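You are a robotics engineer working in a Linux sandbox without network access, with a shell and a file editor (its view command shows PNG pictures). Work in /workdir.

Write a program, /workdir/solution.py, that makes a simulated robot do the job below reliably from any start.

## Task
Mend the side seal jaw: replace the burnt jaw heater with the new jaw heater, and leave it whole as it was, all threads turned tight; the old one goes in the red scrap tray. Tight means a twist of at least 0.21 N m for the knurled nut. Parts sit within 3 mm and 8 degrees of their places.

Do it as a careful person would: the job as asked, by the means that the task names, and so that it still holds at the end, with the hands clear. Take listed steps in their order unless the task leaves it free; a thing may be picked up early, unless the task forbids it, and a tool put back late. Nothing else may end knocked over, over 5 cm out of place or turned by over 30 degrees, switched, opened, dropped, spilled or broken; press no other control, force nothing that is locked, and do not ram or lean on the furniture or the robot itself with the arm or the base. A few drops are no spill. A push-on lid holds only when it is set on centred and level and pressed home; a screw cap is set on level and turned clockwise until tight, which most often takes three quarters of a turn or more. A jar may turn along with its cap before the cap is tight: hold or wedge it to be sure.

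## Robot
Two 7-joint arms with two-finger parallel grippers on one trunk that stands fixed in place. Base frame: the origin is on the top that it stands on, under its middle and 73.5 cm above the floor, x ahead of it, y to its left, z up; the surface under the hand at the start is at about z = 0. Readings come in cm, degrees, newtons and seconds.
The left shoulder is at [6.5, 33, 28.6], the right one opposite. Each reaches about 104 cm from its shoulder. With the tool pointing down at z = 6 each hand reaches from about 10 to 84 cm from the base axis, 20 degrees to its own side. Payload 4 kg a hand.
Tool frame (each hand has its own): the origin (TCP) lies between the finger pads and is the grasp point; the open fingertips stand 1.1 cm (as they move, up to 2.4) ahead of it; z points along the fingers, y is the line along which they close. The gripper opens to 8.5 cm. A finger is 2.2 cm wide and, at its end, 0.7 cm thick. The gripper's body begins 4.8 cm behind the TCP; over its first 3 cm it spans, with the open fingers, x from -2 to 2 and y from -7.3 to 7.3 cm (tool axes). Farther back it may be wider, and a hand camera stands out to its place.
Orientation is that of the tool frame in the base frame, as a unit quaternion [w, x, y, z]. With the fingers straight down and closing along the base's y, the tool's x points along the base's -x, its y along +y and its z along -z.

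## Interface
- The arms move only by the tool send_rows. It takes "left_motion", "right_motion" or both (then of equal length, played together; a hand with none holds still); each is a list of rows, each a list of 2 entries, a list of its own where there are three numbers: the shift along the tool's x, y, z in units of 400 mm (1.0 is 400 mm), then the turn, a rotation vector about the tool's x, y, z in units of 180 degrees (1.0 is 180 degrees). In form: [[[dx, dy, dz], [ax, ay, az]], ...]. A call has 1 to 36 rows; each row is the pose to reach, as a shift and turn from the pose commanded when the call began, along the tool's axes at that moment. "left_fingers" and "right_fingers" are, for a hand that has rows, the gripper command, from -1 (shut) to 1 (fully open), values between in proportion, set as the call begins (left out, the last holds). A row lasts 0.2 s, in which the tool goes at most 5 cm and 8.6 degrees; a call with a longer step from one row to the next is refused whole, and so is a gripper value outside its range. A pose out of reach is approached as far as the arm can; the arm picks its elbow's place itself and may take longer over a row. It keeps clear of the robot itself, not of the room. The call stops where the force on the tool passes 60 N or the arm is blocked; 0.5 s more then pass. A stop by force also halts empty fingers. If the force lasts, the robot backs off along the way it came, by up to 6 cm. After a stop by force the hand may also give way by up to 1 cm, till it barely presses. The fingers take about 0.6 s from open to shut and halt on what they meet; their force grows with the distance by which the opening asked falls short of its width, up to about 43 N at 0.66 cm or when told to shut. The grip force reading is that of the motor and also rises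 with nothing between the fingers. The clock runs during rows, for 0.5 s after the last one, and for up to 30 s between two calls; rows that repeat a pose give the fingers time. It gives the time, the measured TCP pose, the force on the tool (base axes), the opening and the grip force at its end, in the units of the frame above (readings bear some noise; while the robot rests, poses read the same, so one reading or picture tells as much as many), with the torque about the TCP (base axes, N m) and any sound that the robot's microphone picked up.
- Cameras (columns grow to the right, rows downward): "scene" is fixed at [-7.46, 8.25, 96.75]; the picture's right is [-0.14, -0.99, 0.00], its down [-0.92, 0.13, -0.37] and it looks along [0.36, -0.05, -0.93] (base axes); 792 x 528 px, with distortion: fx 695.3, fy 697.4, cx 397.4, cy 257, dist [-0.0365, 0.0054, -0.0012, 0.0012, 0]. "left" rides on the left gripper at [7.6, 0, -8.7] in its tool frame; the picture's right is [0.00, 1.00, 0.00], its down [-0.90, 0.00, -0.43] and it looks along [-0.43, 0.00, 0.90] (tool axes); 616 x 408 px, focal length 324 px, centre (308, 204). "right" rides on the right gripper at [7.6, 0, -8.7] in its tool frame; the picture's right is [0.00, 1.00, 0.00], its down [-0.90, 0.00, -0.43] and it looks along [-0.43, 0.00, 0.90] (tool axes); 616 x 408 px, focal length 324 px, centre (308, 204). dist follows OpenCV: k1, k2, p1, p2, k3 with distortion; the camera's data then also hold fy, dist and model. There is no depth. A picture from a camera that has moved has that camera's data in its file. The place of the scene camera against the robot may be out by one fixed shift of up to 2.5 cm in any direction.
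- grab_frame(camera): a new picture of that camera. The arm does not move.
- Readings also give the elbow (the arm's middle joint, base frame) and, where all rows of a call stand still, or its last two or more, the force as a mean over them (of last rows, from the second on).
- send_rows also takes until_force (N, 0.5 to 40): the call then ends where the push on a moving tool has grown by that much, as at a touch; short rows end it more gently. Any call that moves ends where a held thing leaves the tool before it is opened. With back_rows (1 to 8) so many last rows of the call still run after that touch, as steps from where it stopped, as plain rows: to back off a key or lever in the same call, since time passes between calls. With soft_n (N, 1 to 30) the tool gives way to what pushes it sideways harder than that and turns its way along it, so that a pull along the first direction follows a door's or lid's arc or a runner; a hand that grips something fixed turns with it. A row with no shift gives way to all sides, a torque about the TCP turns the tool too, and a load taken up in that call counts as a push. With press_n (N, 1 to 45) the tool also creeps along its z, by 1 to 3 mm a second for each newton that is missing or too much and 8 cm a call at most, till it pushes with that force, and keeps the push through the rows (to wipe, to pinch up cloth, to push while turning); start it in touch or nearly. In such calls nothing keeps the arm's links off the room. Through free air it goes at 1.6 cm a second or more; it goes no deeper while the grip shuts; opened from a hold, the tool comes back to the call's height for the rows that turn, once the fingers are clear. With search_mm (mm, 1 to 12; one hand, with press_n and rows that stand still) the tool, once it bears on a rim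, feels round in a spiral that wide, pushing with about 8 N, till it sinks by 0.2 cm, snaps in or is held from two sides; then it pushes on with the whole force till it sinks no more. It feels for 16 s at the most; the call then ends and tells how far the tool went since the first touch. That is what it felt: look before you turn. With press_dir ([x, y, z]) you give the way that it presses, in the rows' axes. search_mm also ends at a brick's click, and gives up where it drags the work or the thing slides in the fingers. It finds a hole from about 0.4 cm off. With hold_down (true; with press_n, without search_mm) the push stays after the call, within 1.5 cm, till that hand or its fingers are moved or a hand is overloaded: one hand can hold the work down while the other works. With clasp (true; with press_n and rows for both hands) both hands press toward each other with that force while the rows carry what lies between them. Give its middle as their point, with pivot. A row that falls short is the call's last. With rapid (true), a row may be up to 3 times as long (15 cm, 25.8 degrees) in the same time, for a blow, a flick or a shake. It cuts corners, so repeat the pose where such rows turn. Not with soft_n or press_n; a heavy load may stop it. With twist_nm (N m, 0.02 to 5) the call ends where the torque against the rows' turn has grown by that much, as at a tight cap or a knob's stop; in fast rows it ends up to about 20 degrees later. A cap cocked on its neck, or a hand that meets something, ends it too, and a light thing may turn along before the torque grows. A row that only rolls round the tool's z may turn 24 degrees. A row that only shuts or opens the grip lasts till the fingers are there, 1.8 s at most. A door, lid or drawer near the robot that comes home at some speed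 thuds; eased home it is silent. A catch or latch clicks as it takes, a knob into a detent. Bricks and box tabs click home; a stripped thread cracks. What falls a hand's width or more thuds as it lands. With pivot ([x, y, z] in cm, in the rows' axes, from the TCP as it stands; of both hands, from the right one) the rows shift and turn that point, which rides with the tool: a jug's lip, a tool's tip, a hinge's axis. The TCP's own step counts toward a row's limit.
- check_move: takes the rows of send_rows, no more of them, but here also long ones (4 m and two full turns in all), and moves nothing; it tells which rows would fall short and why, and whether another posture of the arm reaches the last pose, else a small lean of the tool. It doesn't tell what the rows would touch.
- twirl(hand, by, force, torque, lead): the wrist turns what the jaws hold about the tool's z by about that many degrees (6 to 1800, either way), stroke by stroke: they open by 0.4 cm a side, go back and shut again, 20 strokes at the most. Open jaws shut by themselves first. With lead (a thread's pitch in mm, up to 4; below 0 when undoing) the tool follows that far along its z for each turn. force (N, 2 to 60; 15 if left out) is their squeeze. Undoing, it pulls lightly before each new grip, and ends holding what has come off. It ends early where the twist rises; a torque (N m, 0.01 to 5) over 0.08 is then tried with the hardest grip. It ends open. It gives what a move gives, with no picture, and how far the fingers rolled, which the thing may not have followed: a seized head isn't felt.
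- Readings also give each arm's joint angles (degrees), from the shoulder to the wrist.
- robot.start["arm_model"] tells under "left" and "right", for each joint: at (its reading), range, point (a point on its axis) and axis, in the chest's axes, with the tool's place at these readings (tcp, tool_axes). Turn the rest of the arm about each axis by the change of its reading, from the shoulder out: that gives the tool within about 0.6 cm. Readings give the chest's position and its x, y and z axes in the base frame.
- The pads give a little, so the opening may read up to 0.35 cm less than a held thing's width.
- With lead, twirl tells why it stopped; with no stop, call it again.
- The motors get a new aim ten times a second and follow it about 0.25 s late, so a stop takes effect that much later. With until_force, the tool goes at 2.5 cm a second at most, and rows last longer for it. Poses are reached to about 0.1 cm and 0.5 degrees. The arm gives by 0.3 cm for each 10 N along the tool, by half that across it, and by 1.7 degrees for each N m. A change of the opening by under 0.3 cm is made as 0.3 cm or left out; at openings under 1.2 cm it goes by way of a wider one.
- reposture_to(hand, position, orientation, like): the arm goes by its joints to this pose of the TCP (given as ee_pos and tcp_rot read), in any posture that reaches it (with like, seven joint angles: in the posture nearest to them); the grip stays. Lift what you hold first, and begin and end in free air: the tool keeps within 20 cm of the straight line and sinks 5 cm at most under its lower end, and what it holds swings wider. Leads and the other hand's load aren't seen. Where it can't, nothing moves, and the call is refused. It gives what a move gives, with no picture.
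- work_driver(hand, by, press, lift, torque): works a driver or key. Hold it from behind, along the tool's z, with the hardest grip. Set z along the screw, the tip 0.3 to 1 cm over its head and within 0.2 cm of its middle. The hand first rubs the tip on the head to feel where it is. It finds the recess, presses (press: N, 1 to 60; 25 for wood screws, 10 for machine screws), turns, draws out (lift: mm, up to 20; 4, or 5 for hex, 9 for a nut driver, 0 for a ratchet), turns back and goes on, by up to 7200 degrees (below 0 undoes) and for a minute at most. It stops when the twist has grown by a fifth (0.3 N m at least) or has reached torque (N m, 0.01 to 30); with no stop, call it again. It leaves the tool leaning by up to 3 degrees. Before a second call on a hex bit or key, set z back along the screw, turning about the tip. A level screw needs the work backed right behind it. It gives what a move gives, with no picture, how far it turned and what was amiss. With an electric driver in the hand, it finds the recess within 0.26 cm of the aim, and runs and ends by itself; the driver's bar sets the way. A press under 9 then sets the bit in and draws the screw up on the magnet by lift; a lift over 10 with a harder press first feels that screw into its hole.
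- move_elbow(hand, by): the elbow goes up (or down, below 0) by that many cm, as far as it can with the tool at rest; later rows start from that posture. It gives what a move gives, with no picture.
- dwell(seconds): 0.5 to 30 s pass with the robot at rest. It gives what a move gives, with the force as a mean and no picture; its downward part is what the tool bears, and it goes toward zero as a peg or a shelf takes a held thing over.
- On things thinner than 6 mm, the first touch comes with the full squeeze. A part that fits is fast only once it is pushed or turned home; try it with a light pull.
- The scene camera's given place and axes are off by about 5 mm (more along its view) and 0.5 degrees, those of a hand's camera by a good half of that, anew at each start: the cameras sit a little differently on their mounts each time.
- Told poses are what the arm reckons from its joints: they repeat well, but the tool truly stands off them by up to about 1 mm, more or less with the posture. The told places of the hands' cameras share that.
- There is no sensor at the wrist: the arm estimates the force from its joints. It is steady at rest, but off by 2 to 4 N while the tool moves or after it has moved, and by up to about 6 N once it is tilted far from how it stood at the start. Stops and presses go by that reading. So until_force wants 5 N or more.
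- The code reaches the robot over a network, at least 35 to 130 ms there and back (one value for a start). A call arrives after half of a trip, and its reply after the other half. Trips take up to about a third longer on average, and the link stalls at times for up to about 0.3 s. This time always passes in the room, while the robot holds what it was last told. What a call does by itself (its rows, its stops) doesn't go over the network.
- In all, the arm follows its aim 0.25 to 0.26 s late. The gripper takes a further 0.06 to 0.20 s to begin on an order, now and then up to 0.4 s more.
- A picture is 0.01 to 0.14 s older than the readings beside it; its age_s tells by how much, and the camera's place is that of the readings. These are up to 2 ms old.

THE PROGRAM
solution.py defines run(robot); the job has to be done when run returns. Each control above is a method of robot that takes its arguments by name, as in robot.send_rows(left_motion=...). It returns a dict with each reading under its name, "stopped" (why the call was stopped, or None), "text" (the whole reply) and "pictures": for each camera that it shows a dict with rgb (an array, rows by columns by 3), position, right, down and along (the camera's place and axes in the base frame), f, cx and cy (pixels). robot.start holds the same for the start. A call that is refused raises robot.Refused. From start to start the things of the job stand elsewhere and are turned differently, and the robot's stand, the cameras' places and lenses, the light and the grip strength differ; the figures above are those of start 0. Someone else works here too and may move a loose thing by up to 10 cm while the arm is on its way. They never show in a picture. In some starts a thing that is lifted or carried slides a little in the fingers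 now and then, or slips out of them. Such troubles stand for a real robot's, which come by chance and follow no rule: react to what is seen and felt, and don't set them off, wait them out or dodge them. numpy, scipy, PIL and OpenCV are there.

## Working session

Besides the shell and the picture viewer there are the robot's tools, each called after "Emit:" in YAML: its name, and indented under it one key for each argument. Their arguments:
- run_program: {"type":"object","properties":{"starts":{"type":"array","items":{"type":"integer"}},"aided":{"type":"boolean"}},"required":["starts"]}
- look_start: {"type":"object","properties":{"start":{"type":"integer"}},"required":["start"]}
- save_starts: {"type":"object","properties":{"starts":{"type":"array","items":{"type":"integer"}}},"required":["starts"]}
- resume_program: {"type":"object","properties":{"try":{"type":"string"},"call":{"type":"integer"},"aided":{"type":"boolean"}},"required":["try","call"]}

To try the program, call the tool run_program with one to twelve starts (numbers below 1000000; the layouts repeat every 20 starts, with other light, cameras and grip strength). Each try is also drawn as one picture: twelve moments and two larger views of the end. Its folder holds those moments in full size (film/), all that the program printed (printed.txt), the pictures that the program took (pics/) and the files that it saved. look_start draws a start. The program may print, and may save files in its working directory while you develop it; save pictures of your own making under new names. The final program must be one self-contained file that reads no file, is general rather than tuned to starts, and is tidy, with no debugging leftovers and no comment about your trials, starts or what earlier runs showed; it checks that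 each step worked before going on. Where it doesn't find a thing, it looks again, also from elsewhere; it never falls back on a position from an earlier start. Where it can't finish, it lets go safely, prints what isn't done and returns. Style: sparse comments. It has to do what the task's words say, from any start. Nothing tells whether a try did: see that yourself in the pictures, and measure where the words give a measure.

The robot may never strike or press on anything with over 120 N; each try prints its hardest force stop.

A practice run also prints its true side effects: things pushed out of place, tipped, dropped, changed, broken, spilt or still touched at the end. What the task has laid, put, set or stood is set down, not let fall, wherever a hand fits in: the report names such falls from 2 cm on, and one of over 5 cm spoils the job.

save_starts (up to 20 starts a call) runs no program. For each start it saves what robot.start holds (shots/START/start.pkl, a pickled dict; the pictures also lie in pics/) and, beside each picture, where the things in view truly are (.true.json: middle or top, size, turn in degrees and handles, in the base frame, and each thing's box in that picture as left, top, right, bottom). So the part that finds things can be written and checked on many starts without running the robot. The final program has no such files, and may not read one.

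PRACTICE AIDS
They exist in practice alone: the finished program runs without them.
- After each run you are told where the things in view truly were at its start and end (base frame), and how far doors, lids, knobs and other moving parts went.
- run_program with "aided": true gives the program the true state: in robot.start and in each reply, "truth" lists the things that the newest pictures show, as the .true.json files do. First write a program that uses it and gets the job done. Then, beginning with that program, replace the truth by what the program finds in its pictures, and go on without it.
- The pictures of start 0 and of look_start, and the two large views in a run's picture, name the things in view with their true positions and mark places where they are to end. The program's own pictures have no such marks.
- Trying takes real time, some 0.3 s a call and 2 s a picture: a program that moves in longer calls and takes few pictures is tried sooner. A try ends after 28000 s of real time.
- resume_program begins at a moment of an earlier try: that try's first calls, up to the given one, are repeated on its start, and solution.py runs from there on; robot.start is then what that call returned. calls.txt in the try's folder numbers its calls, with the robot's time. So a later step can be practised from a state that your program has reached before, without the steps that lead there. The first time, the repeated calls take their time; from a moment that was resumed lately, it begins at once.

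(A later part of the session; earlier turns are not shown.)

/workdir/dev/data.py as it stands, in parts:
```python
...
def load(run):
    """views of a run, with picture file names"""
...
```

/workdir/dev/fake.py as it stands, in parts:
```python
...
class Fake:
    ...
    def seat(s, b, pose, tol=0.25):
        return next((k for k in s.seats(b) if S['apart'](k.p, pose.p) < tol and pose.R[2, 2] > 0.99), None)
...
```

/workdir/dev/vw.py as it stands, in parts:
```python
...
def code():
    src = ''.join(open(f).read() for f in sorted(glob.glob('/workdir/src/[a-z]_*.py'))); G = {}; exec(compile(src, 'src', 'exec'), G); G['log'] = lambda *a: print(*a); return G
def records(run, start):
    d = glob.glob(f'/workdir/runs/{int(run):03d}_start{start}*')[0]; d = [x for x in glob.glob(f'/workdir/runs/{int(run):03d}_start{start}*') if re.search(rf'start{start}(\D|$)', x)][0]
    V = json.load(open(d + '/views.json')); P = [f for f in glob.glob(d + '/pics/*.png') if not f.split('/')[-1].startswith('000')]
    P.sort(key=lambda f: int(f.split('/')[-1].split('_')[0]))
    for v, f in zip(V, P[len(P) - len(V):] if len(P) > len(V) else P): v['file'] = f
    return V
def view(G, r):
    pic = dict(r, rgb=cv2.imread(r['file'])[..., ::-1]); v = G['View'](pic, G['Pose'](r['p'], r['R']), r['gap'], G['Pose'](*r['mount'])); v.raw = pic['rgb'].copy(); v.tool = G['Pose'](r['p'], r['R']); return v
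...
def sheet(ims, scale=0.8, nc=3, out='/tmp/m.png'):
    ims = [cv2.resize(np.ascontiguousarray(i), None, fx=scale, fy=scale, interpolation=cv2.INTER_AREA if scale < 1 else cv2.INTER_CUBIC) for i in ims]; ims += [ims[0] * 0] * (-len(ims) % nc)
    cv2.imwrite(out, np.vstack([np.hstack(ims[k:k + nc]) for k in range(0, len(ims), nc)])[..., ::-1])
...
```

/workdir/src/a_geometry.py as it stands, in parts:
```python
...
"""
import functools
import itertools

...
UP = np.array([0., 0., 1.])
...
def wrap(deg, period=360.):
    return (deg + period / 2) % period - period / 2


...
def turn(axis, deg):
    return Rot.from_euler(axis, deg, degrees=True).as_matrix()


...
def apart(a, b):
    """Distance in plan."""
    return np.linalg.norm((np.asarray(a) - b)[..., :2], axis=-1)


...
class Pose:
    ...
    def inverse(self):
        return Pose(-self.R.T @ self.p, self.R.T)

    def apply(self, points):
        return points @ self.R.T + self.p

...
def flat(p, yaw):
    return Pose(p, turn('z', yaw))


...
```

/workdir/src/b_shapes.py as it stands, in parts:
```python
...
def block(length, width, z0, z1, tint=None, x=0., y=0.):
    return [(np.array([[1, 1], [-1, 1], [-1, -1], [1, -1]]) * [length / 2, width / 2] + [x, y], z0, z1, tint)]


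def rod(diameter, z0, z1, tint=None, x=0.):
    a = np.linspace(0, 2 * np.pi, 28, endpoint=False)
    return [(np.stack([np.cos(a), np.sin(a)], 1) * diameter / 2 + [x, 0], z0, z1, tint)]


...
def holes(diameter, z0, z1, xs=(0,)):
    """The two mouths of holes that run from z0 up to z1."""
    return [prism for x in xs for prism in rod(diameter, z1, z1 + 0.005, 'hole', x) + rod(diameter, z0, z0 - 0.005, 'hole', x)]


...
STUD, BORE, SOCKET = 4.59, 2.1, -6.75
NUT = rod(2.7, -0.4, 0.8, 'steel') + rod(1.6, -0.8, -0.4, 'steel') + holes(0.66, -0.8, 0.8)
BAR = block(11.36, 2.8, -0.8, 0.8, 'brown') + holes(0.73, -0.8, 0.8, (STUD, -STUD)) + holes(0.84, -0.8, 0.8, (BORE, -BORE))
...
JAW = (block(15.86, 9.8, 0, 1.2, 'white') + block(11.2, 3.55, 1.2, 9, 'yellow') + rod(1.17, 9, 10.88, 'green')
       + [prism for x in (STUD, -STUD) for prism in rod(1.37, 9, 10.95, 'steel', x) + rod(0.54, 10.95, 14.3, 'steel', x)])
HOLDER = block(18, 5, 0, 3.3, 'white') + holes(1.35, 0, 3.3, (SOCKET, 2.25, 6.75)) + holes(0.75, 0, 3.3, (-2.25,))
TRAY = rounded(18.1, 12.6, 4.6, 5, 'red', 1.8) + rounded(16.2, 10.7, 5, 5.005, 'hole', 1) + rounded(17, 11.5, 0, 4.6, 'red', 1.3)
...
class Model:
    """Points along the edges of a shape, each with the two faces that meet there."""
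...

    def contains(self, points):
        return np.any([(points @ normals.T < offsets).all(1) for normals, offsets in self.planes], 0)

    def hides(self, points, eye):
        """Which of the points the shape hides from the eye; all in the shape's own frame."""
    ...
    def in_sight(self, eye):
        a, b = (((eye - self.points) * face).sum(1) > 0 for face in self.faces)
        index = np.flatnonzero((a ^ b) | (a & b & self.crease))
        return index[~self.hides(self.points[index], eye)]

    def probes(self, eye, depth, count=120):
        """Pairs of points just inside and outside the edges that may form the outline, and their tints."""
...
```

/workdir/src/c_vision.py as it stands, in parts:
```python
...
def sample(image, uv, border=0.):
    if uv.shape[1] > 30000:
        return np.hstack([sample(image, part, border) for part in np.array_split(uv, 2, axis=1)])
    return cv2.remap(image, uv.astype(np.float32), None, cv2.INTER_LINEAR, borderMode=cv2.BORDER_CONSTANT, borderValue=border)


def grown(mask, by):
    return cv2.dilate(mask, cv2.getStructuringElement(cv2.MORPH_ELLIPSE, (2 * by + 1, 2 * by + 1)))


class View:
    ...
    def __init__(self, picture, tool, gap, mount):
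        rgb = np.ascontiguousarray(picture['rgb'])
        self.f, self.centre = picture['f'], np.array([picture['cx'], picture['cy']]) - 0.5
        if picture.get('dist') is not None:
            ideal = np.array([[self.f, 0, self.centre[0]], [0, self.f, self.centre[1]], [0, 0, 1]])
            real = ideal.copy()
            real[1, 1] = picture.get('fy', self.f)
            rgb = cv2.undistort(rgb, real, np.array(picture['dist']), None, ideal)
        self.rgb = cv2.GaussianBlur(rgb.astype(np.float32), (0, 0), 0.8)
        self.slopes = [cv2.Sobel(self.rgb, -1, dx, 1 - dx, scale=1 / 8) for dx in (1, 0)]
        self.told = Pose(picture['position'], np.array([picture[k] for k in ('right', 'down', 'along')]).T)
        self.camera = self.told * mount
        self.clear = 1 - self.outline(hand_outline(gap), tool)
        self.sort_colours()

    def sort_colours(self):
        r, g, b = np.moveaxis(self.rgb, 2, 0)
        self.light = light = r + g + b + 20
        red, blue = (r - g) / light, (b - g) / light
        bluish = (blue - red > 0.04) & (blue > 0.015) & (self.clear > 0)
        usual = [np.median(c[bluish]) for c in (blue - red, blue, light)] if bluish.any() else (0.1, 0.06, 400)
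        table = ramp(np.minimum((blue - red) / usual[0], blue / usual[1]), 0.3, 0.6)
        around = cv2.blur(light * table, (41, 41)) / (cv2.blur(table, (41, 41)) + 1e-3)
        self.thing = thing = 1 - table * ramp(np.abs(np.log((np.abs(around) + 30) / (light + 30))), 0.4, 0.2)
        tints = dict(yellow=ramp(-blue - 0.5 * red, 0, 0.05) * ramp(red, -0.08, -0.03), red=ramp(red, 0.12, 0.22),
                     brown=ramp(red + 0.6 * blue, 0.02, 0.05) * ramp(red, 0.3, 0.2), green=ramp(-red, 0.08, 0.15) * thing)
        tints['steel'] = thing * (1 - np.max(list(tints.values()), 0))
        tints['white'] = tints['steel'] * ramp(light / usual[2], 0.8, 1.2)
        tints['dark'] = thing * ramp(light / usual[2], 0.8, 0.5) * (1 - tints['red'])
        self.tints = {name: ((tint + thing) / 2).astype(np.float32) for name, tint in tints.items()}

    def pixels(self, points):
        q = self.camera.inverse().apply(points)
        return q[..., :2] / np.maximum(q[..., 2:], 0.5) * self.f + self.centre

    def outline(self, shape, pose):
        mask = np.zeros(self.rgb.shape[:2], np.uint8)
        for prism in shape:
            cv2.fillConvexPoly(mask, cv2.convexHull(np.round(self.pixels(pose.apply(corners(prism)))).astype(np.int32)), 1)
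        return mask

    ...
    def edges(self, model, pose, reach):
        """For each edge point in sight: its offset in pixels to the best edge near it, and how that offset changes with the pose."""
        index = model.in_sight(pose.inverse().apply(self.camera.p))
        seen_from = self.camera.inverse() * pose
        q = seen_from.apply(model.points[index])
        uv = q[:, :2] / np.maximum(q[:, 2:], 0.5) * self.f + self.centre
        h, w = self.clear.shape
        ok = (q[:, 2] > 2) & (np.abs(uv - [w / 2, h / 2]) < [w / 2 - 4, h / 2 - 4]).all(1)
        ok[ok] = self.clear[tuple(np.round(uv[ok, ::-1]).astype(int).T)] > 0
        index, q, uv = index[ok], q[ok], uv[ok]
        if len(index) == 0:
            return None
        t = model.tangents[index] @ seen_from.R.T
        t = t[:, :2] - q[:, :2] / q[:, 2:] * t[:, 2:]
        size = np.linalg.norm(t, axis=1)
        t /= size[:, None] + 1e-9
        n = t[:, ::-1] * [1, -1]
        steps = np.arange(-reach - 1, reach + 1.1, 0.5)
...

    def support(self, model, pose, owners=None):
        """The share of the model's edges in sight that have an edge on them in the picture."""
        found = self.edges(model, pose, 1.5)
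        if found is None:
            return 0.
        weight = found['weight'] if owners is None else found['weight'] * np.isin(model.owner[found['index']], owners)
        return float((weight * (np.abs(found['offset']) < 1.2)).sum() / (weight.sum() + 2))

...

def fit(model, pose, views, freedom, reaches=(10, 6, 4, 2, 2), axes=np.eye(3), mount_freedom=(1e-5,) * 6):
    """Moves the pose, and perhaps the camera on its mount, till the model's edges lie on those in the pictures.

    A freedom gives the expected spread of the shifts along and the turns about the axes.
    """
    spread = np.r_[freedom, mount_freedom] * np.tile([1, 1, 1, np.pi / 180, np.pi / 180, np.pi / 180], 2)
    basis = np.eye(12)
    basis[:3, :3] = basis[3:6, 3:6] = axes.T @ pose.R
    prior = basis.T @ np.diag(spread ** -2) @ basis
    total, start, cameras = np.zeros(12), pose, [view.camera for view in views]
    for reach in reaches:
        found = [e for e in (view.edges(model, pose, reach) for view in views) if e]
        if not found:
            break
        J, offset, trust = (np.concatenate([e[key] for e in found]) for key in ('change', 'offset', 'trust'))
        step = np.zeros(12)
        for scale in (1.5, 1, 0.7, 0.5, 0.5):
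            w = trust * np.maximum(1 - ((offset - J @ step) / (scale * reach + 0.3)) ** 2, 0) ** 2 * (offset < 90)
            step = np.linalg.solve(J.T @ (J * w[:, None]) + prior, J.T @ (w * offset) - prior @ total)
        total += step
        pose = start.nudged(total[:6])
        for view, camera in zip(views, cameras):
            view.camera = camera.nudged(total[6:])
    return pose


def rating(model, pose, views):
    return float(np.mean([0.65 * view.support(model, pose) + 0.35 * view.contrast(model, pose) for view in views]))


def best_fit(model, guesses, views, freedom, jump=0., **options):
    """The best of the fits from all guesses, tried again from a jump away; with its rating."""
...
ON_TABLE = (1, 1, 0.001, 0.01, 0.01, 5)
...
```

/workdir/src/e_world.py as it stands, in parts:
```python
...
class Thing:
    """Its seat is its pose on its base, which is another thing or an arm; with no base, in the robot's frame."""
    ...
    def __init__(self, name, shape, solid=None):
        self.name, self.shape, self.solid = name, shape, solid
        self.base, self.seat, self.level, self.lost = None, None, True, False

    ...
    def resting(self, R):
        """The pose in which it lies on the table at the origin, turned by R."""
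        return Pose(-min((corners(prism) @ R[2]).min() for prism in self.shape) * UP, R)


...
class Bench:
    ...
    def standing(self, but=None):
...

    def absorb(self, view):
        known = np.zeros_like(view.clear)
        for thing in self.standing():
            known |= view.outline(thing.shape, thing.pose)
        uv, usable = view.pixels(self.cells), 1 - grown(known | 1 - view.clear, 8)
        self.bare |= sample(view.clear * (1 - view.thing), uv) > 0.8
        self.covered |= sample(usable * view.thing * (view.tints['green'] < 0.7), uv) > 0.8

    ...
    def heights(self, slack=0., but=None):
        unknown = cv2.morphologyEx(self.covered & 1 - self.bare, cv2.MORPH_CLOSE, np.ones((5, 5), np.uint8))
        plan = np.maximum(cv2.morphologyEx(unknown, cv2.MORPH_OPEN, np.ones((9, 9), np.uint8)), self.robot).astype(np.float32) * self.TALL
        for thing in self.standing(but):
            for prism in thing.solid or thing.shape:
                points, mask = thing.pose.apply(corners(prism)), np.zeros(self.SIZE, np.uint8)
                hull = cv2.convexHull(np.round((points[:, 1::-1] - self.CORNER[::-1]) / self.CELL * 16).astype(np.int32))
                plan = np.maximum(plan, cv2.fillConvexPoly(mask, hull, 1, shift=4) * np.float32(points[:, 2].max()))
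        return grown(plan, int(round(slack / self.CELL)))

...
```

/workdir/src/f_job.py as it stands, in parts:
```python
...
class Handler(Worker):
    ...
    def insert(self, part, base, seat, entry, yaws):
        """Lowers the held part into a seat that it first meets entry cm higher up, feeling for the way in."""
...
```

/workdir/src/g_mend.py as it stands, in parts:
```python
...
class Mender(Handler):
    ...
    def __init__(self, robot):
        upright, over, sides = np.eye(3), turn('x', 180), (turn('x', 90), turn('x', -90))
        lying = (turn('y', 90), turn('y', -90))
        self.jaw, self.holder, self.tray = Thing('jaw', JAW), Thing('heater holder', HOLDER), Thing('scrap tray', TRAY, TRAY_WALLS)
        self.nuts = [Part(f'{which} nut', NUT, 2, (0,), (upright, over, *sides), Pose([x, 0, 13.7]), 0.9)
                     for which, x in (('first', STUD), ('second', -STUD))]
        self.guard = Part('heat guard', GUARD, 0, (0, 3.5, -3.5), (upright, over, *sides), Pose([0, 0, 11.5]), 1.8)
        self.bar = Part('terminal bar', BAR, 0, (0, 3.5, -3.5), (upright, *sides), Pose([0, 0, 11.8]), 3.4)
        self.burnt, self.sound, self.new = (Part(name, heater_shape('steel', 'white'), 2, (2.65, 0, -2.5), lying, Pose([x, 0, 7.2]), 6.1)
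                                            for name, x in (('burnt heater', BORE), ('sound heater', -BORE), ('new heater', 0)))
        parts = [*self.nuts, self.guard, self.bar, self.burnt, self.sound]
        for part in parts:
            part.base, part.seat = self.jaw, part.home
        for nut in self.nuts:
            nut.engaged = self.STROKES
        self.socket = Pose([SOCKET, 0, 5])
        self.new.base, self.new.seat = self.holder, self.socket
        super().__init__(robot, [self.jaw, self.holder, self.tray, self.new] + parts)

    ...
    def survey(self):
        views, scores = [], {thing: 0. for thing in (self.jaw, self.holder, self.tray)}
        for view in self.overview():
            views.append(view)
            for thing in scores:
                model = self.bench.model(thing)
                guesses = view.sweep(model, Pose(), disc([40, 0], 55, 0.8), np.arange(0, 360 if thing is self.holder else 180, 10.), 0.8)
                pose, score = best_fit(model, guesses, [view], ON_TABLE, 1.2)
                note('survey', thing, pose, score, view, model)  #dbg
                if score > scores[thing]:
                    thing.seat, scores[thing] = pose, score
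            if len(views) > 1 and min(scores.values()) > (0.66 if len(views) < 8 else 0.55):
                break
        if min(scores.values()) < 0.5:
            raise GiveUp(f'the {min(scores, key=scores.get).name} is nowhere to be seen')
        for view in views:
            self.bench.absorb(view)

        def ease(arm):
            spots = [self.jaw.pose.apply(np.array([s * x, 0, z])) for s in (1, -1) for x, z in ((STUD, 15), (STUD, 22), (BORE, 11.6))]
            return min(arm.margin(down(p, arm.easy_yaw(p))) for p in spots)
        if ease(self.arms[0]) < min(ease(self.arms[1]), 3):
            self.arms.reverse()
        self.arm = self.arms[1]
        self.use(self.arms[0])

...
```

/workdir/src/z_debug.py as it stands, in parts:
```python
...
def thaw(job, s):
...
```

```bash
cd /workdir; cat > dev/dl.py <<'E'
import sys, json, glob, re, numpy as np, zlib, pickle
sys.path.insert(0, '/workdir/dev'); import vw
def drops(run):
    for d in sorted(glob.glob(f'/workdir/runs/{run:03d}_start*'), key=lambda d: int(d.split('start')[1])):
        try: D = json.load(open(d + '/drops.json'))
        except OSError: continue
        st = int(d.split('start')[1]); R = vw.records(run, st)
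        for k, r in enumerate(D):
            r.update(start=st, k=k, R=R, state=pickle.loads(zlib.decompress(open(f'{d}/drop_{k}.pkl', 'rb').read()))); yield r
if __name__ == '__main__':
    out = []
    for r in drops(int(sys.argv[1])):
        p, R = map(np.array, r['state']['things']['jaw']['seat']); t = r['truth']; l = np.array(r['last'][0])
        out.append(f"{r['part'].split()[-1][:6]:6} {r['start']:2}.{r['k']} from {np.round(R.T @ (l - p), 0).astype(int).tolist()!s:15}" + (f" to {np.round(R.T @ (t['centre'] - p), 1).tolist()!s:20} tilt {t['tilt']:3} went {np.linalg.norm((t['centre'] - l)[:2]):.0f}" if t else ' LOST') + (' toured' if r['more'] else ''))
    print('\n'.join(sorted(out, key=lambda s: s[:6])))
E
python3 dev/dl.py 15; grep -h 'FAILED' runs/015_*/log.txt | sort | uniq -c; grep -l 'left the tool; the comm' runs/015_*/log.txt
```

```text
bar     6.3 from [0, 0, 20]      to [-0.1, 0.0, 11.8]    tilt   0 went 0
bar     7.3 from [-6, -7, 15]    to [-5.7, -8.0, 0.8]    tilt   0 went 1
bar     8.3 from [13, -3, 18]    LOST toured
bar     9.3 from [0, -6, 16]     to [-0.0, -14.0, 0.8]   tilt 180 went 8
bar    11.3 from [15, -1, 22]    to [12.8, -0.7, 1.4]    tilt  90 went 2
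bar    13.3 from [-1, 0, 17]     to [-2.2, -8.0, 2.0]    tilt 122 went 8
bar    15.3 from [10, 8, 20]     to [23.5, 17.0, 0.8]    tilt 180 went 17
bar    16.3 from [8, -8, 13]     to [7.5, -6.6, 0.8]     tilt   0 went 1
guard   6.2 from [1, -2, 29]     to [-10.8, -12.4, 1.4]  tilt 180 went 16
guard   7.2 from [0, 11, 6]      to [0.1, 11.0, 1.4]     tilt   0 went 0
guard   8.2 from [1, 12, 8]      to [0.8, 10.9, 1.4]     tilt   0 went 1
guard   9.2 from [0, -2, 18]     LOST toured
guard  10.2 from [0, 0, 18]      LOST toured
guard  11.2 from [-2, -12, 11]   to [-1.5, -12.0, 1.4]   tilt   0 went 0
guard  12.2 from [0, 0, 16]      to [-0.0, -0.0, 11.6]   tilt   0 went 0
guard  13.2 from [-6, -2, 18]    LOST toured
guard  14.2 from [2, 1, 18]      to [2.5, 0.6, 12.4]     tilt  47 went 0
guard  15.2 from [-1, 8, 18]     to [-2.0, 17.4, 1.4]    tilt 180 went 10
guard  16.2 from [5, -11, 11]    to [5.0, -18.6, 1.4]    tilt 180 went 7
guard  17.2 from [0, 0, 17]      to [0.0, 0.0, 11.6]     tilt   0 went 0
heater  7.4 from [2, 0, 17]      to [2.2, -0.1, 7.2]     tilt   0 went 0
heater  7.5 from [-25, 15, 17]   to [-25.3, 15.3, 4.3]   tilt   0 went 0
heater  8.4 from [-9, 4, 16]     LOST toured
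heater  8.5 from [2, 0, 15]      LOST toured
heater  9.4 from [-13, -26, 14]  to [-9.7, -28.4, 4.7]   tilt   0 went 4
heater  9.5 from [3, -38, 16]    to [3.3, -38.0, 5.0]    tilt   0 went 0
heater 11.4 from [-25, -18, 14]  to [-24.6, -17.6, 4.7]  tilt   0 went 0
heater 11.5 from [0, -7, 12]     to [-0.4, -7.0, 4.3]    tilt   0 went 0
heater 13.4 from [-2, 3, 18]     to [-1.8, 2.6, 5.7]     tilt   0 went 0
heater 13.5 from [-25, 4, 17]    to [-37.2, 2.2, 0.7]    tilt  88 went 12
heater 15.4 from [-1, -7, 13]    to [-1.0, -7.3, 4.3]    tilt   0 went 0
heater 15.5 from [9, -17, 23]    to [14.2, -10.1, 0.7]   tilt  88 went 8
heater 16.4 from [2, 0, 17]      to [2.0, 0.0, 7.2]      tilt   0 went 0
heater 16.5 from [2, 0, 16]      to [-0.3, -7.6, 1.4]    tilt  99 went 8
nut     6.0 from [4, -3, 24]     to [-6.8, -10.5, 0.8]   tilt 180 went 14
nut     6.1 from [-11, -2, 20]   to [-10.5, 5.5, 0.8]    tilt   0 went 8
nut     7.0 from [7, 11, 21]     to [16.0, 21.0, 0.8]    tilt   0 went 14
nut     7.1 from [-11, -1, 15]   to [-10.9, -1.3, 0.8]   tilt   0 went 0
nut     8.0 from [12, -2, 9]     to [14.2, 7.0, 0.8]     tilt 180 went 9
nut     8.1 from [-4, 8, 13]     to [11.7, 13.3, 0.8]    tilt 180 went 17
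nut     9.0 from [13, 1, 4]      to [17.2, 0.7, 0.8]     tilt 180 went 5
nut     9.1 from [-5, -7, 15]    to [7.5, -4.2, 2.2]     tilt 180 went 12
nut    10.0 from [10, 0, 20]     to [18.3, 19.7, 0.8]    tilt 180 went 21
nut    10.1 from [-13, -1, 6]    LOST toured
nut    11.0 from [10, 0, 17]     to [10.0, 0.5, 0.8]     tilt   0 went 1
nut    11.1 from [-13, -3, 4]    to [-12.7, -3.3, 0.8]   tilt   0 went 0
nut    12.0 from [13, 5, 13]     to [13.7, 18.8, 0.8]    tilt 180 went 14
nut    12.1 from [-1, 10, 10]    to [-0.8, 9.6, 0.8]     tilt   0 went 0
nut    13.0 from [3, 3, 22]      to [0.9, 13.5, 0.8]     tilt   0 went 11
nut    13.1 from [-13, -1, 10]   to [-22.6, -4.1, 0.8]   tilt 180 went 10
nut    14.0 from [12, 1, 10]     to [12.5, 0.8, 0.8]     tilt   0 went 0
nut    14.1 from [-14, -4, 12]   to [-13.5, -3.8, 0.8]   tilt   0 went 0
nut    15.0 from [4, 6, 16]      to [3.5, 6.7, 1.4]      tilt  90 went 1
nut    15.1 from [-13, -1, 10]   to [-10.9, -5.1, 1.4]   tilt  90 went 5
nut    16.0 from [3, -8, 12]     to [-12.4, -10.0, 0.8]  tilt 180 went 15
nut    16.1 from [-6, -9, 7]     to [-6.5, -9.1, 0.8]    tilt   0 went 0
nut    17.0 from [13, 1, 7]      to [12.8, 0.6, 0.8]     tilt   0 went 0
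nut    17.1 from [-4, -3, 17]    to [-1.8, -3.4, 2.2]    tilt   0 went 2
      7 FAILED the burnt heater slipped out of the fingers
     12 FAILED the first nut slipped out of the fingers
     12 FAILED the heat guard slipped out of the fingers
      7 FAILED the new heater slipped out of the fingers
     12 FAILED the second nut slipped out of the fingers
      1 FAILED the terminal bar does not stay put
      8 FAILED the terminal bar slipped out of the fingers
runs/015_start8/log.txt
```

```bash
cd /workdir; grep -n 'left the tool; the comm' -B6 -A6 runs/015_start8/log.txt | cut -c1-210; python3 - <<'E'
import sys; sys.path.insert(0,'dev'); import dl, vw, cv2
ims=[]
for r in dl.drops(15):
    if r['truth'] is None:
        print(r['start'], r['k'], r['part'], r['first'], [len(r['R'][k]['truth']) for k in r['first']+r['more']])
        if (r['start'],r['k']) in ((8,3),(9,2),(10,1),(10,2),(13,2),(8,4)): ims.append(cv2.imread(r['R'][r['first'][1]]['file'])[...,::-1])
vw.sheet(ims)
E
```

```text
66-  78 t201.6 grab_frame l n [35.0, 7.05, 15.38] yp[63.0, 0.0] g3.8 F[-0.1, -1.1, -0.2] J[58, 22, 22, 111, -11, 48, 87]   view 15
67-shows second nut 0.80 jaw [34.96, 11.66, -0.0] u [-0.0, -0.0, 1.0] score 0.82 sup 0.79 err [-0.04, 0.06, 0.0] tilt 0 dyaw 0.2
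68-  109 t293.9 send_rows l n5 [34.93, 7.02, 16.03] yp[-221.0, -0.0] g2.84 F[-2.9, 2.0, 0.2] J[61, 22, 26, 111, -13, 50, 13]   
69-  110 t295.1 send_rows l n1 [34.93, 7.01, 16.04] yp[-221.0, 0.0] g2.84 F[-2.9, 2.3, 0.2] J[61, 22, 26, 111, -13, 50, 13]   
70-  111 t296.6 send_rows l n5 [35.08, 7.04, 17.06] yp[-222.0, -0.0] g2.84 F[-0.5, -1.2, -0.4] J[61, 21, 26, 110, -12, 51, 12] until_force   
71-  112 t297.6 send_rows l n2 [35.06, 7.02, 18.85] yp[-222.0, -0.0] g2.84 F[-0.3, -1.1, 0.1] J[62, 20, 26, 108, -11, 54, 11]   
72:  113 t300.4 send_rows l n12 [26.85, 7.5, 14.46] yp[64.0, -0.0] g0.0 F[-0.6, -1.1, -0.6] J[58, 16, 9, 122, -4, 42, 70] stopped in row 12 (left hand): the held thing left the tool; the commanded pose is now t
73-FAILED the second nut slipped out of the fingers
74-  114 t304.0 dwell l n [26.83, 7.49, 14.48] yp[64.0, -0.0] g0.0 F[-0.2, -0.6, -0.5] J[58, 16, 9, 122, -4, 42, 70]   
75-  115 t305.1 send_rows l n3 [26.82, 7.49, 22.01] yp[64.0, -0.0] g8.48 F[-0.4, 0.8, 0.9] J[58, 9, 9, 114, -2, 57, 67]   
76-  116 t306.9 send_rows l n6 [26.86, 7.45, 23.97] yp[29.0, -0.0] g8.48 F[-1.0, -0.3, -0.1] J[54, 7, 4, 112, -1, 60, 101]   
77-  117 t306.9 grab_frame l n [26.86, 7.45, 23.97] yp[29.0, -0.0] g8.48 F[-1.0, -0.3, -0.1] J[54, 7, 4, 112, -1, 60, 101]   view 16
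78-  118 t310.5 send_rows l n15 [26.77, 7.4, 23.95] yp[-230.0, 0.0] g8.48 F[-0.1, 0.3, 0.7] J[65, 7, 16, 112, -2, 61, 2]   
8 3 terminal bar [32, 33, 34] [0, 0, 0, 0, 0, 0, 0, 0, 0, 0, 0, 0]
8 4 burnt heater [47, 48, 49] [0, 0, 0, 0, 0, 0, 0, 0, 0, 0, 0, 0]
8 5 new heater [61, 62, 63] [0, 0, 0, 0, 0, 0, 0, 0, 0, 0, 0, 0]
9 2 heat guard [24, 25, 26] [0, 0, 0, 0, 0, 0, 0, 0, 0, 0, 0, 0]
10 1 second nut [16, 17, 18] [0, 0, 0, 0, 0, 0, 0, 0, 0, 0, 0, 0]
10 2 heat guard [30, 31, 32] [0, 0, 0, 0, 0, 0, 0, 0, 0, 0, 0, 0]
13 2 heat guard [24, 25, 26] [0, 0, 0, 0, 0, 0, 0, 0, 0, 0, 0, 0]
```

View /tmp/m.png

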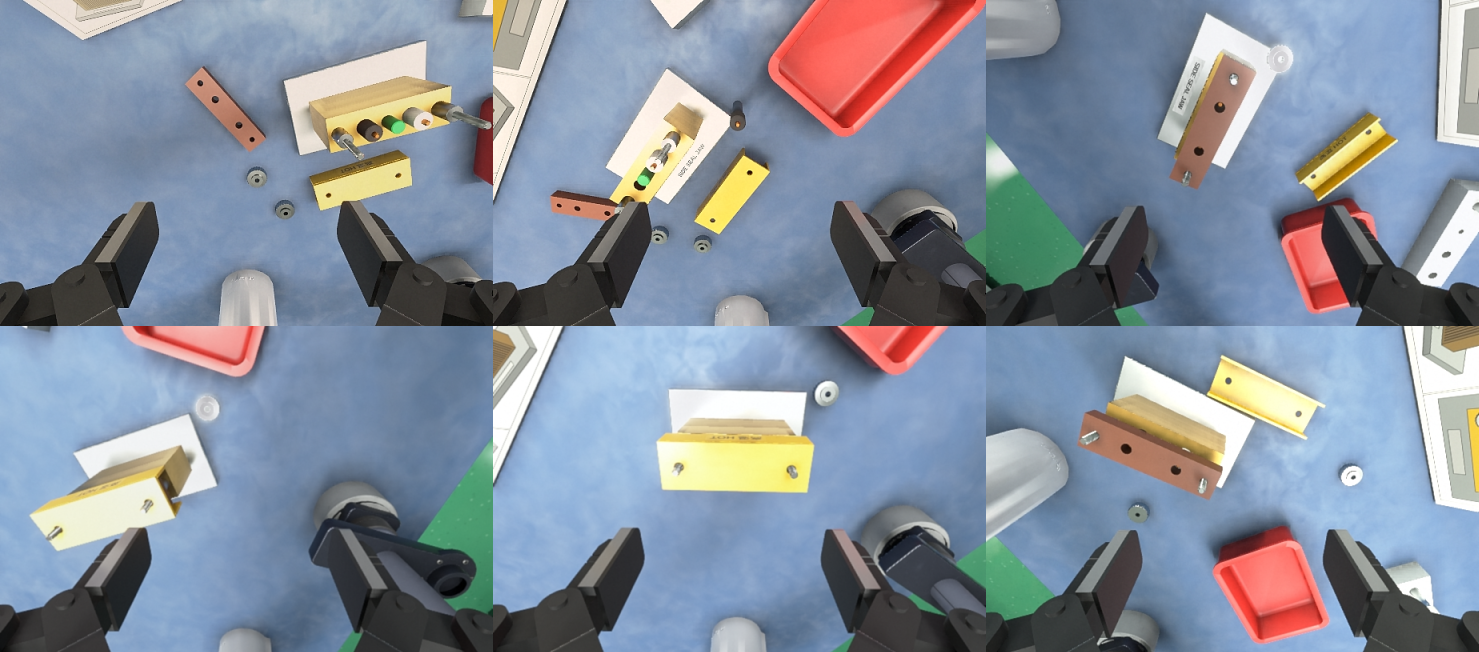

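```bash
cd /workdir; python3 - <<'E'
import sys; sys.path.insert(0,'dev'); import dl, vw, cv2, numpy as np
G=vw.code(); ims=[]
for r in dl.drops(15):
    if (r['start'],r['k']) in ((9,3),(15,3),(11,3),(13,3),(14,2),(16,5),(8,0),(15,0),(17,1),(13,4),(9,1),(15,1)):
        for k in r['close'][::2]:
            v=vw.view(G,r['R'][k]); u=v.pixels(np.array(r['truth']['centre'])); s=45 if 'nut' in r['part'] else 110
            im=cv2.getRectSubPix(v.raw,(2*s,2*s),(float(u[0]),float(u[1]))); im=cv2.resize(im,(250,250),interpolation=cv2.INTER_CUBIC)
            ims.append(cv2.putText(im,f"{r['start']}.{r['k']}",(3,18),0,0.6,(255,255,0),2))
vw.sheet(ims,1,6)
E
```

```text
(no output)
```

View /tmp/m.png

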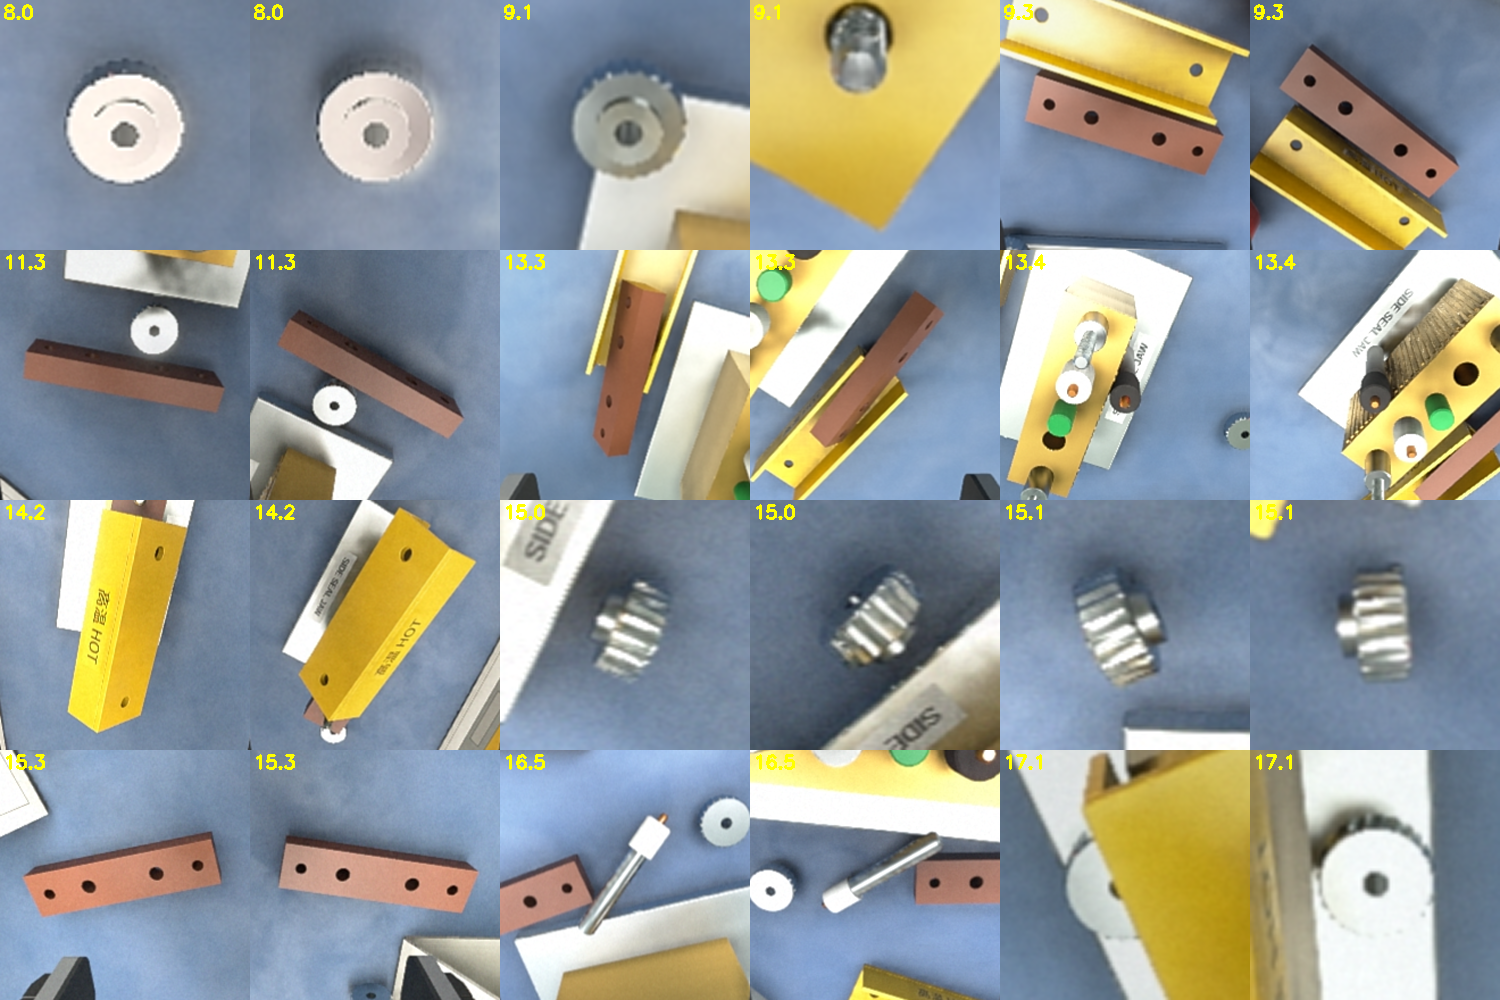

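```bash
cd /workdir; python3 - <<'E'
s=open('src/a_geometry.py').read()
s=s.replace("import functools\n","import copy\nimport functools\n")
open('src/a_geometry.py','w').write(s)

s=open('src/b_shapes.py').read()
s=s.replace("NUT = rod(2.7, -0.4, 0.8, 'steel') + rod(1.6, -0.8, -0.4, 'steel') + holes(0.66, -0.8, 0.8)","NUT = rod(2.7, -0.35, 0.8, 'steel') + rod(1.35, -0.8, -0.35, 'steel') + holes(0.66, -0.8, 0.8)")
s=s.replace("HOLDER = ","JAW_SOLID = block(16, 10, 0, 1.4) + JAW[1:]\nHOLDER = ")
open('src/b_shapes.py','w').write(s)

s=open('src/c_vision.py').read()
s=s.replace("""        self.sort_colours()
""","""        self.blockers, self.explained = [], np.zeros_like(self.clear)
        self.sort_colours()
""")
s=s.replace("""        self.tints = {name: ((tint + thing) / 2).astype(np.float32) for name, tint in tints.items()}
""","""        self.tints = tints

    def shade(self, tint):
        return (self.thing * (1 + self.tints[tint]) / 2).astype(np.float32)

    def despite(self, known):
        \"\"\"A copy in which known things (model, solid, pose) hide what is behind them, and their edges and colours count for nothing.\"\"\"
        view, expected = copy.copy(self), np.zeros_like(self.thing)
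        view.blockers, view.explained = [(solid, pose.inverse()) for _, solid, pose in known], np.zeros_like(self.clear)
        for model, _, pose in known:
            index = model.in_sight(pose.inverse().apply(self.camera.p))
            half = model.tangents[index] * model.length[index, None] / 2
            ends = np.stack([self.pixels(pose.apply(model.points[index] + s * half)) for s in (1, -1)], 1)
            cv2.polylines(view.explained, np.round(ends).astype(np.int32), False, 1, 3)
            for tint in set(model.tints) - {'hole'}:
                expected = np.maximum(expected, grown(self.outline(model.prisms(tint), pose), 2) * self.tints[tint])
        busy = (np.linalg.norm(np.concatenate(self.slopes, 2), axis=2) > 7) & (grown(view.explained, 2) == 0)
        busy = cv2.morphologyEx(busy.astype(np.uint8), cv2.MORPH_CLOSE, np.ones((17, 17), np.uint8))
        view.thing = self.thing * (1 - np.maximum(expected, view.explained) * (1 - busy))
        return view

    def hidden(self, points):
        return np.any([np.zeros(len(points), bool)] + [solid.hides(back.apply(points), back.apply(self.camera.p)) for solid, back in self.blockers], 0)
""")
s=s.replace("""        ok[ok] = self.clear[tuple(np.round(uv[ok, ::-1]).astype(int).T)] > 0
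""","""        pixel = tuple(np.round(uv[ok, ::-1]).astype(int).T)
        ok[ok] = (self.clear[pixel] > self.explained[pixel]) & ~self.hidden(pose.apply(model.points[index[ok]]))
""")
a=s.index("    def support(self"); b=s.index("def fit(")
s=s[:a]+'''    def evidence(self, model, pose, owners=None):
        """How much of the model's edges is in sight, and the share of that with an edge on it in the picture."""
        found = self.edges(model, pose, 1.5)
        if found is None:
            return 0., 0.
        weight = found['weight'] if owners is None else found['weight'] * np.isin(model.owner[found['index']], owners)
        return weight.sum(), float((weight * (np.abs(found['offset']) < 1.2)).sum() / (weight.sum() + 2))

    def support(self, model, pose, owners=None):
        return self.evidence(model, pose, owners)[1]

    def contrast(self, model, pose):
        """How much better the model's colours fit inside its silhouette than around it."""
        whole = self.outline(model.shape, pose)
        seen, ring = (whole & self.clear) > 0, (grown(whole, 4) > grown(whole, 1)) & (self.clear > 0)
        inside, around = np.zeros(seen.sum()), np.zeros(ring.sum())
        for tint in set(model.tints) - {'hole'}:
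            part, shade = self.outline(model.prisms(tint), pose), self.shade(tint)
            inside = np.maximum(inside, part[seen] * shade[seen])
            around = np.maximum(around, grown(part, 4)[ring] * shade[ring])
        return float(inside.sum() / (len(inside) + 10) - around.sum() / (len(around) + 10))


def sweep(model, rest, views, places, yaws, step, count=3):
    """The poses, among the rest pose at all places and yaws, whose outline best fits the colours."""
    inner, outer, tints = model.probes(rest.inverse().apply(100 * UP), min(0.9 * step + 0.1, 0.6))
    scores = np.zeros((len(yaws), len(places)))
    for view in views if len(places) else ():
        seen = np.flatnonzero(sample(view.thing * view.clear, view.pixels(places + rest.p)[None])[0] > 0.4)
        seen = seen[~view.hidden(places[seen] + rest.p)]
        for tint in set(tints) if len(seen) else ():
            image = np.where(view.clear, view.shade(tint), np.float32('nan'))
            for row, yaw in zip(scores, yaws):
                pose = flat([0, 0, 0], yaw) * rest
                a, b = (sample(image, view.pixels(places[seen, None] + pose.apply(p[tints == tint])), np.nan) for p in (inner, outer))
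                row[seen] += np.nansum(a - b, axis=1)
    found = []
    while len(found) < count and scores.max(initial=0) > 3:
        j, k = np.unravel_index(scores.argmax(), scores.shape)
        found.append(flat(places[k], yaws[j]) * rest)
        scores[np.ix_(np.abs(wrap(yaws - yaws[j])) < 45, apart(places, places[k]) < 4 * step)] = 0
    return found


'''+s[b:]
s=s.replace("""    return float(np.mean([0.65 * view.support(model, pose) + 0.35 * view.contrast(model, pose) for view in views]))
""","""    amounts, shares = np.array([view.evidence(model, pose) for view in views]).T
    contrasts = np.array([view.contrast(model, pose) if amount else 0 for view, amount in zip(views, amounts)])
    return float(amounts @ (0.65 * shares + 0.35 * contrasts) / (amounts.sum() + 1e-6))
""")
open('src/c_vision.py','w').write(s)

s=open('src/b_shapes.py').read()
s=s.replace("""    def contains(self""","""    def prisms(self, tint):
        return [prism for prism in self.shape if prism[3] == tint]

    def contains(self""")
open('src/b_shapes.py','w').write(s)

s=open('src/e_world.py').read()
s=s.replace("self.name, self.shape, self.solid = name, shape, solid","self.name, self.shape, self.solid = name, shape, Model(solid or shape)")
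s=s.replace("for prism in thing.solid or thing.shape:","for prism in thing.solid.shape:")
s=s.replace("""    def absorb(self""","""    def known(self, but=None):
        return [(self.model(thing) if thing.base is None else thing.solid, thing.solid, thing.pose) for thing in self.standing(but)]

    def absorb(self""")
open('src/e_world.py','w').write(s)
s=open('src/g_mend.py').read()
s=s.replace("Thing('jaw', JAW)","Thing('jaw', JAW, JAW_SOLID)").replace("lying = (turn('y', 90), turn('y', -90))","lying = (upright, turn('y', 90), turn('y', -90))")
s=s.replace("view.sweep(model, Pose(), disc","sweep(model, Pose(), [view], disc")
open('src/g_mend.py','w').write(s)
E
cat > dev/t20.py <<'E'
import sys, time; sys.path.insert(0,'/workdir/dev'); import dl, vw, cv2, numpy as np, types
G=vw.code(); globals().update({k:v for k,v in G.items() if not k.startswith('__') and k not in ('time',)})
def job_of(r):
    job=Mender(types.SimpleNamespace(start=dict(clock=0))); thaw(job,r['state']); return job
def err(part,pose,t):
    return f"e{np.linalg.norm(pose.p-t['centre']):.1f} t{np.degrees(np.arccos(pose.R[2,2])):.0f}/{t['tilt']}"
def cands(job,part,views,centre,radius,step,count=3):
    places=job.bench.places(part,centre,radius,step); out=[]
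    for R in part.rests:
        yaws=np.zeros(1) if part.round and abs(R[2,2])>0.9 else np.arange(-90,90,10.)
        out+=sweep(job.bench.model(part),part.resting(R),views,places,yaws,step,count)
    return out
if __name__=='__main__':
  half=int(sys.argv[1])
  for n,r in enumerate(dl.drops(15)):
    t=r['truth']
    if not t or n%2!=half: continue
    job=job_of(r); part=[p for p in job.bench.things if p.name==r['part']][0]; model=job.bench.model(part); t0=time.time()
    views=[vw.view(G,r['R'][k]).despite(job.bench.known(part)) for k in r['first']]
    found=sorted((best_fit(model,[g],views,ON_TABLE) for g in cands(job,part,views,part.seat.p,35,0.5)),key=lambda f:-f[1])
    good=[f for f in found if apart(f[0].p,t['centre'])<2.5]; bad=[f for f in found if apart(f[0].p,t['centre'])>=2.5]
    print(f"{r['start']}.{r['k']} {r['part'][-6:]} z{t['centre'][2]}", f"{good[0][1]:.2f} {err(part,good[0][0],t)}" if good else 'MISS', f"| false {bad[0][1]:.2f} {np.round(bad[0][0].p).astype(int).tolist()}" if bad else '', f'{time.time()-t0:.0f}s', flush=True)
E
python3 dev/t20.py 0 > /tmp/a0 2>&1 & python3 dev/t20.py 1 > /tmp/a1 2>&1; wait; cat /tmp/a0 /tmp/a1 | sort -k2,2
```

```text
11.2  guard z1.4 0.90 e0.1 t0/0 | false 0.25 [39, 9, 1] 2s
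12.2  guard z11.6 0.11 e3.4 t0/0 | false 0.19 [36, 3, 2] 2s
14.2  guard z12.4 0.27 e1.6 t0/47 | false 0.25 [27, 33, 4] 3s
15.2  guard z1.4 0.90 e0.1 t180/180 | false 0.50 [25, 16, 1] 2s
16.2  guard z1.4 0.89 e0.1 t180/180  3s
17.2  guard z11.6 0.08 e3.0 t180/0 | false 0.10 [30, 13, 4] 2s
6.2  guard z1.4 0.79 e0.1 t180/180  2s
7.2  guard z1.4 0.83 e0.1 t0/0 | false 0.47 [14, 12, 1] 2s
8.2  guard z1.4 0.85 e0.0 t0/0  2s
11.3 al bar z1.4 0.86 e0.0 t90/90 | false 0.55 [37, 21, 1] 2s
13.3 al bar z2.0 0.49 e1.2 t0/122 | false 0.33 [32, 35, 1] 2s
15.3 al bar z0.8 0.94 e0.0 t0/180  2s
16.3 al bar z0.8 0.94 e0.1 t0/0 | false 0.57 [34, 26, 1] 2s
6.3 al bar z11.8 0.74 e0.1 t0/0  1s
7.3 al bar z0.8 0.91 e0.0 t0/0 | false 0.50 [29, 27, 1] 1s
9.3 al bar z0.8 0.88 e0.1 t0/180 | false 0.27 [29, 5, 1] 1s
11.4 heater z4.7 0.66 e0.0 t0/0 | false 0.28 [31, -20, 6] 1s
11.5 heater z4.3 0.68 e0.1 t0/0 | false 0.33 [49, 15, 1] 1s
13.4 heater z5.7 0.57 e0.0 t0/0 | false 0.42 [38, 31, 1] 1s
13.5 heater z0.7 0.55 e0.2 t90/88 | false 0.29 [46, -1, 1] 1s
15.4 heater z4.3 0.77 e0.1 t0/0 | false 0.26 [32, -2, 2] 1s
15.5 heater z0.7 0.69 e0.1 t90/88 | false 0.41 [48, -9, 1] 2s
16.4 heater z7.2 0.12 e6.4 t0/0 | false 0.27 [42, 19, 1] 1s
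16.5 heater z1.4 0.60 e0.6 t90/99 | false 0.27 [30, 19, 2] 1s
7.4 heater z7.2 0.16 e2.8 t90/0 | false 0.34 [50, 8, 1] 1s
7.5 heater z4.3 0.77 e0.0 t0/0 | false 0.38 [50, -9, 1] 1s
9.4 heater z4.7 0.61 e0.1 t0/0 | false 0.26 [31, -21, 6] 1s
9.5 heater z5.0 0.12 e2.6 t0/0 | false 0.38 [25, -16, 1] 1s
11.1 nd nut z0.8 0.82 e0.0 t0/0 | false 0.19 [23, 13, 2] 1s
12.1 nd nut z0.8 0.81 e0.0 t0/0 | false 0.25 [52, 29, 1] 1s
13.1 nd nut z0.8 0.66 e0.1 t180/180 | false 0.27 [25, 25, 2] 1s
14.1 nd nut z0.8 0.83 e0.0 t0/0 | false 0.25 [42, 15, 1] 1s
15.1 nd nut z1.4 0.55 e0.1 t90/90 | false 0.25 [32, 4, 2] 1s
16.1 nd nut z0.8 0.83 e0.1 t0/0 | false 0.19 [53, -4, 1] 1s
17.1 nd nut z2.2 0.61 e0.1 t0/0 | false 0.14 [52, -2, 1] 1s
6.1 nd nut z0.8 0.86 e0.1 t0/0 | false 0.27 [10, 0, 2] 2s
7.1 nd nut z0.8 0.85 e0.0 t0/0 | false 0.27 [23, 15, 2] 1s
8.1 nd nut z0.8 0.79 e0.0 t180/180 | false 0.27 [41, -1, 1] 1s
9.1 nd nut z2.2 0.63 e0.1 t180/180 | false 0.27 [18, 12, 2] 1s
10.0 st nut z0.8 0.75 e0.1 t180/180 | false 0.24 [28, 5, 2] 1s
11.0 st nut z0.8 0.75 e0.1 t0/0 | false 0.19 [23, 16, 2] 1s
12.0 st nut z0.8 0.68 e0.3 t0/180 | false 0.22 [38, 3, 2] 1s
13.0 st nut z0.8 0.74 e0.0 t0/0 | false 0.17 [24, 26, 2] 1s
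14.0 st nut z0.8 0.75 e0.1 t0/0 | false 0.19 [32, 38, 2] 1s
15.0 st nut z1.4 0.50 e0.1 t90/90 | false 0.24 [35, 4, 2] 1s
16.0 st nut z0.8 0.77 e0.2 t180/180 | false 0.23 [36, 4, 1] 1s
17.0 st nut z0.8 0.78 e0.1 t0/0 | false 0.15 [36, 18, 2] 1s
6.0 st nut z0.8 0.64 e0.1 t180/180 | false 0.29 [47, 19, 1] 1s
7.0 st nut z0.8 0.69 e0.1 t0/0 | false 0.21 [20, -18, 1] 1s
8.0 st nut z0.8 0.79 e0.1 t180/180 | false 0.15 [34, 19, 2] 1s
9.0 st nut z0.8 0.73 e0.1 t180/180 | false 0.15 [23, 22, 2] 1s
```

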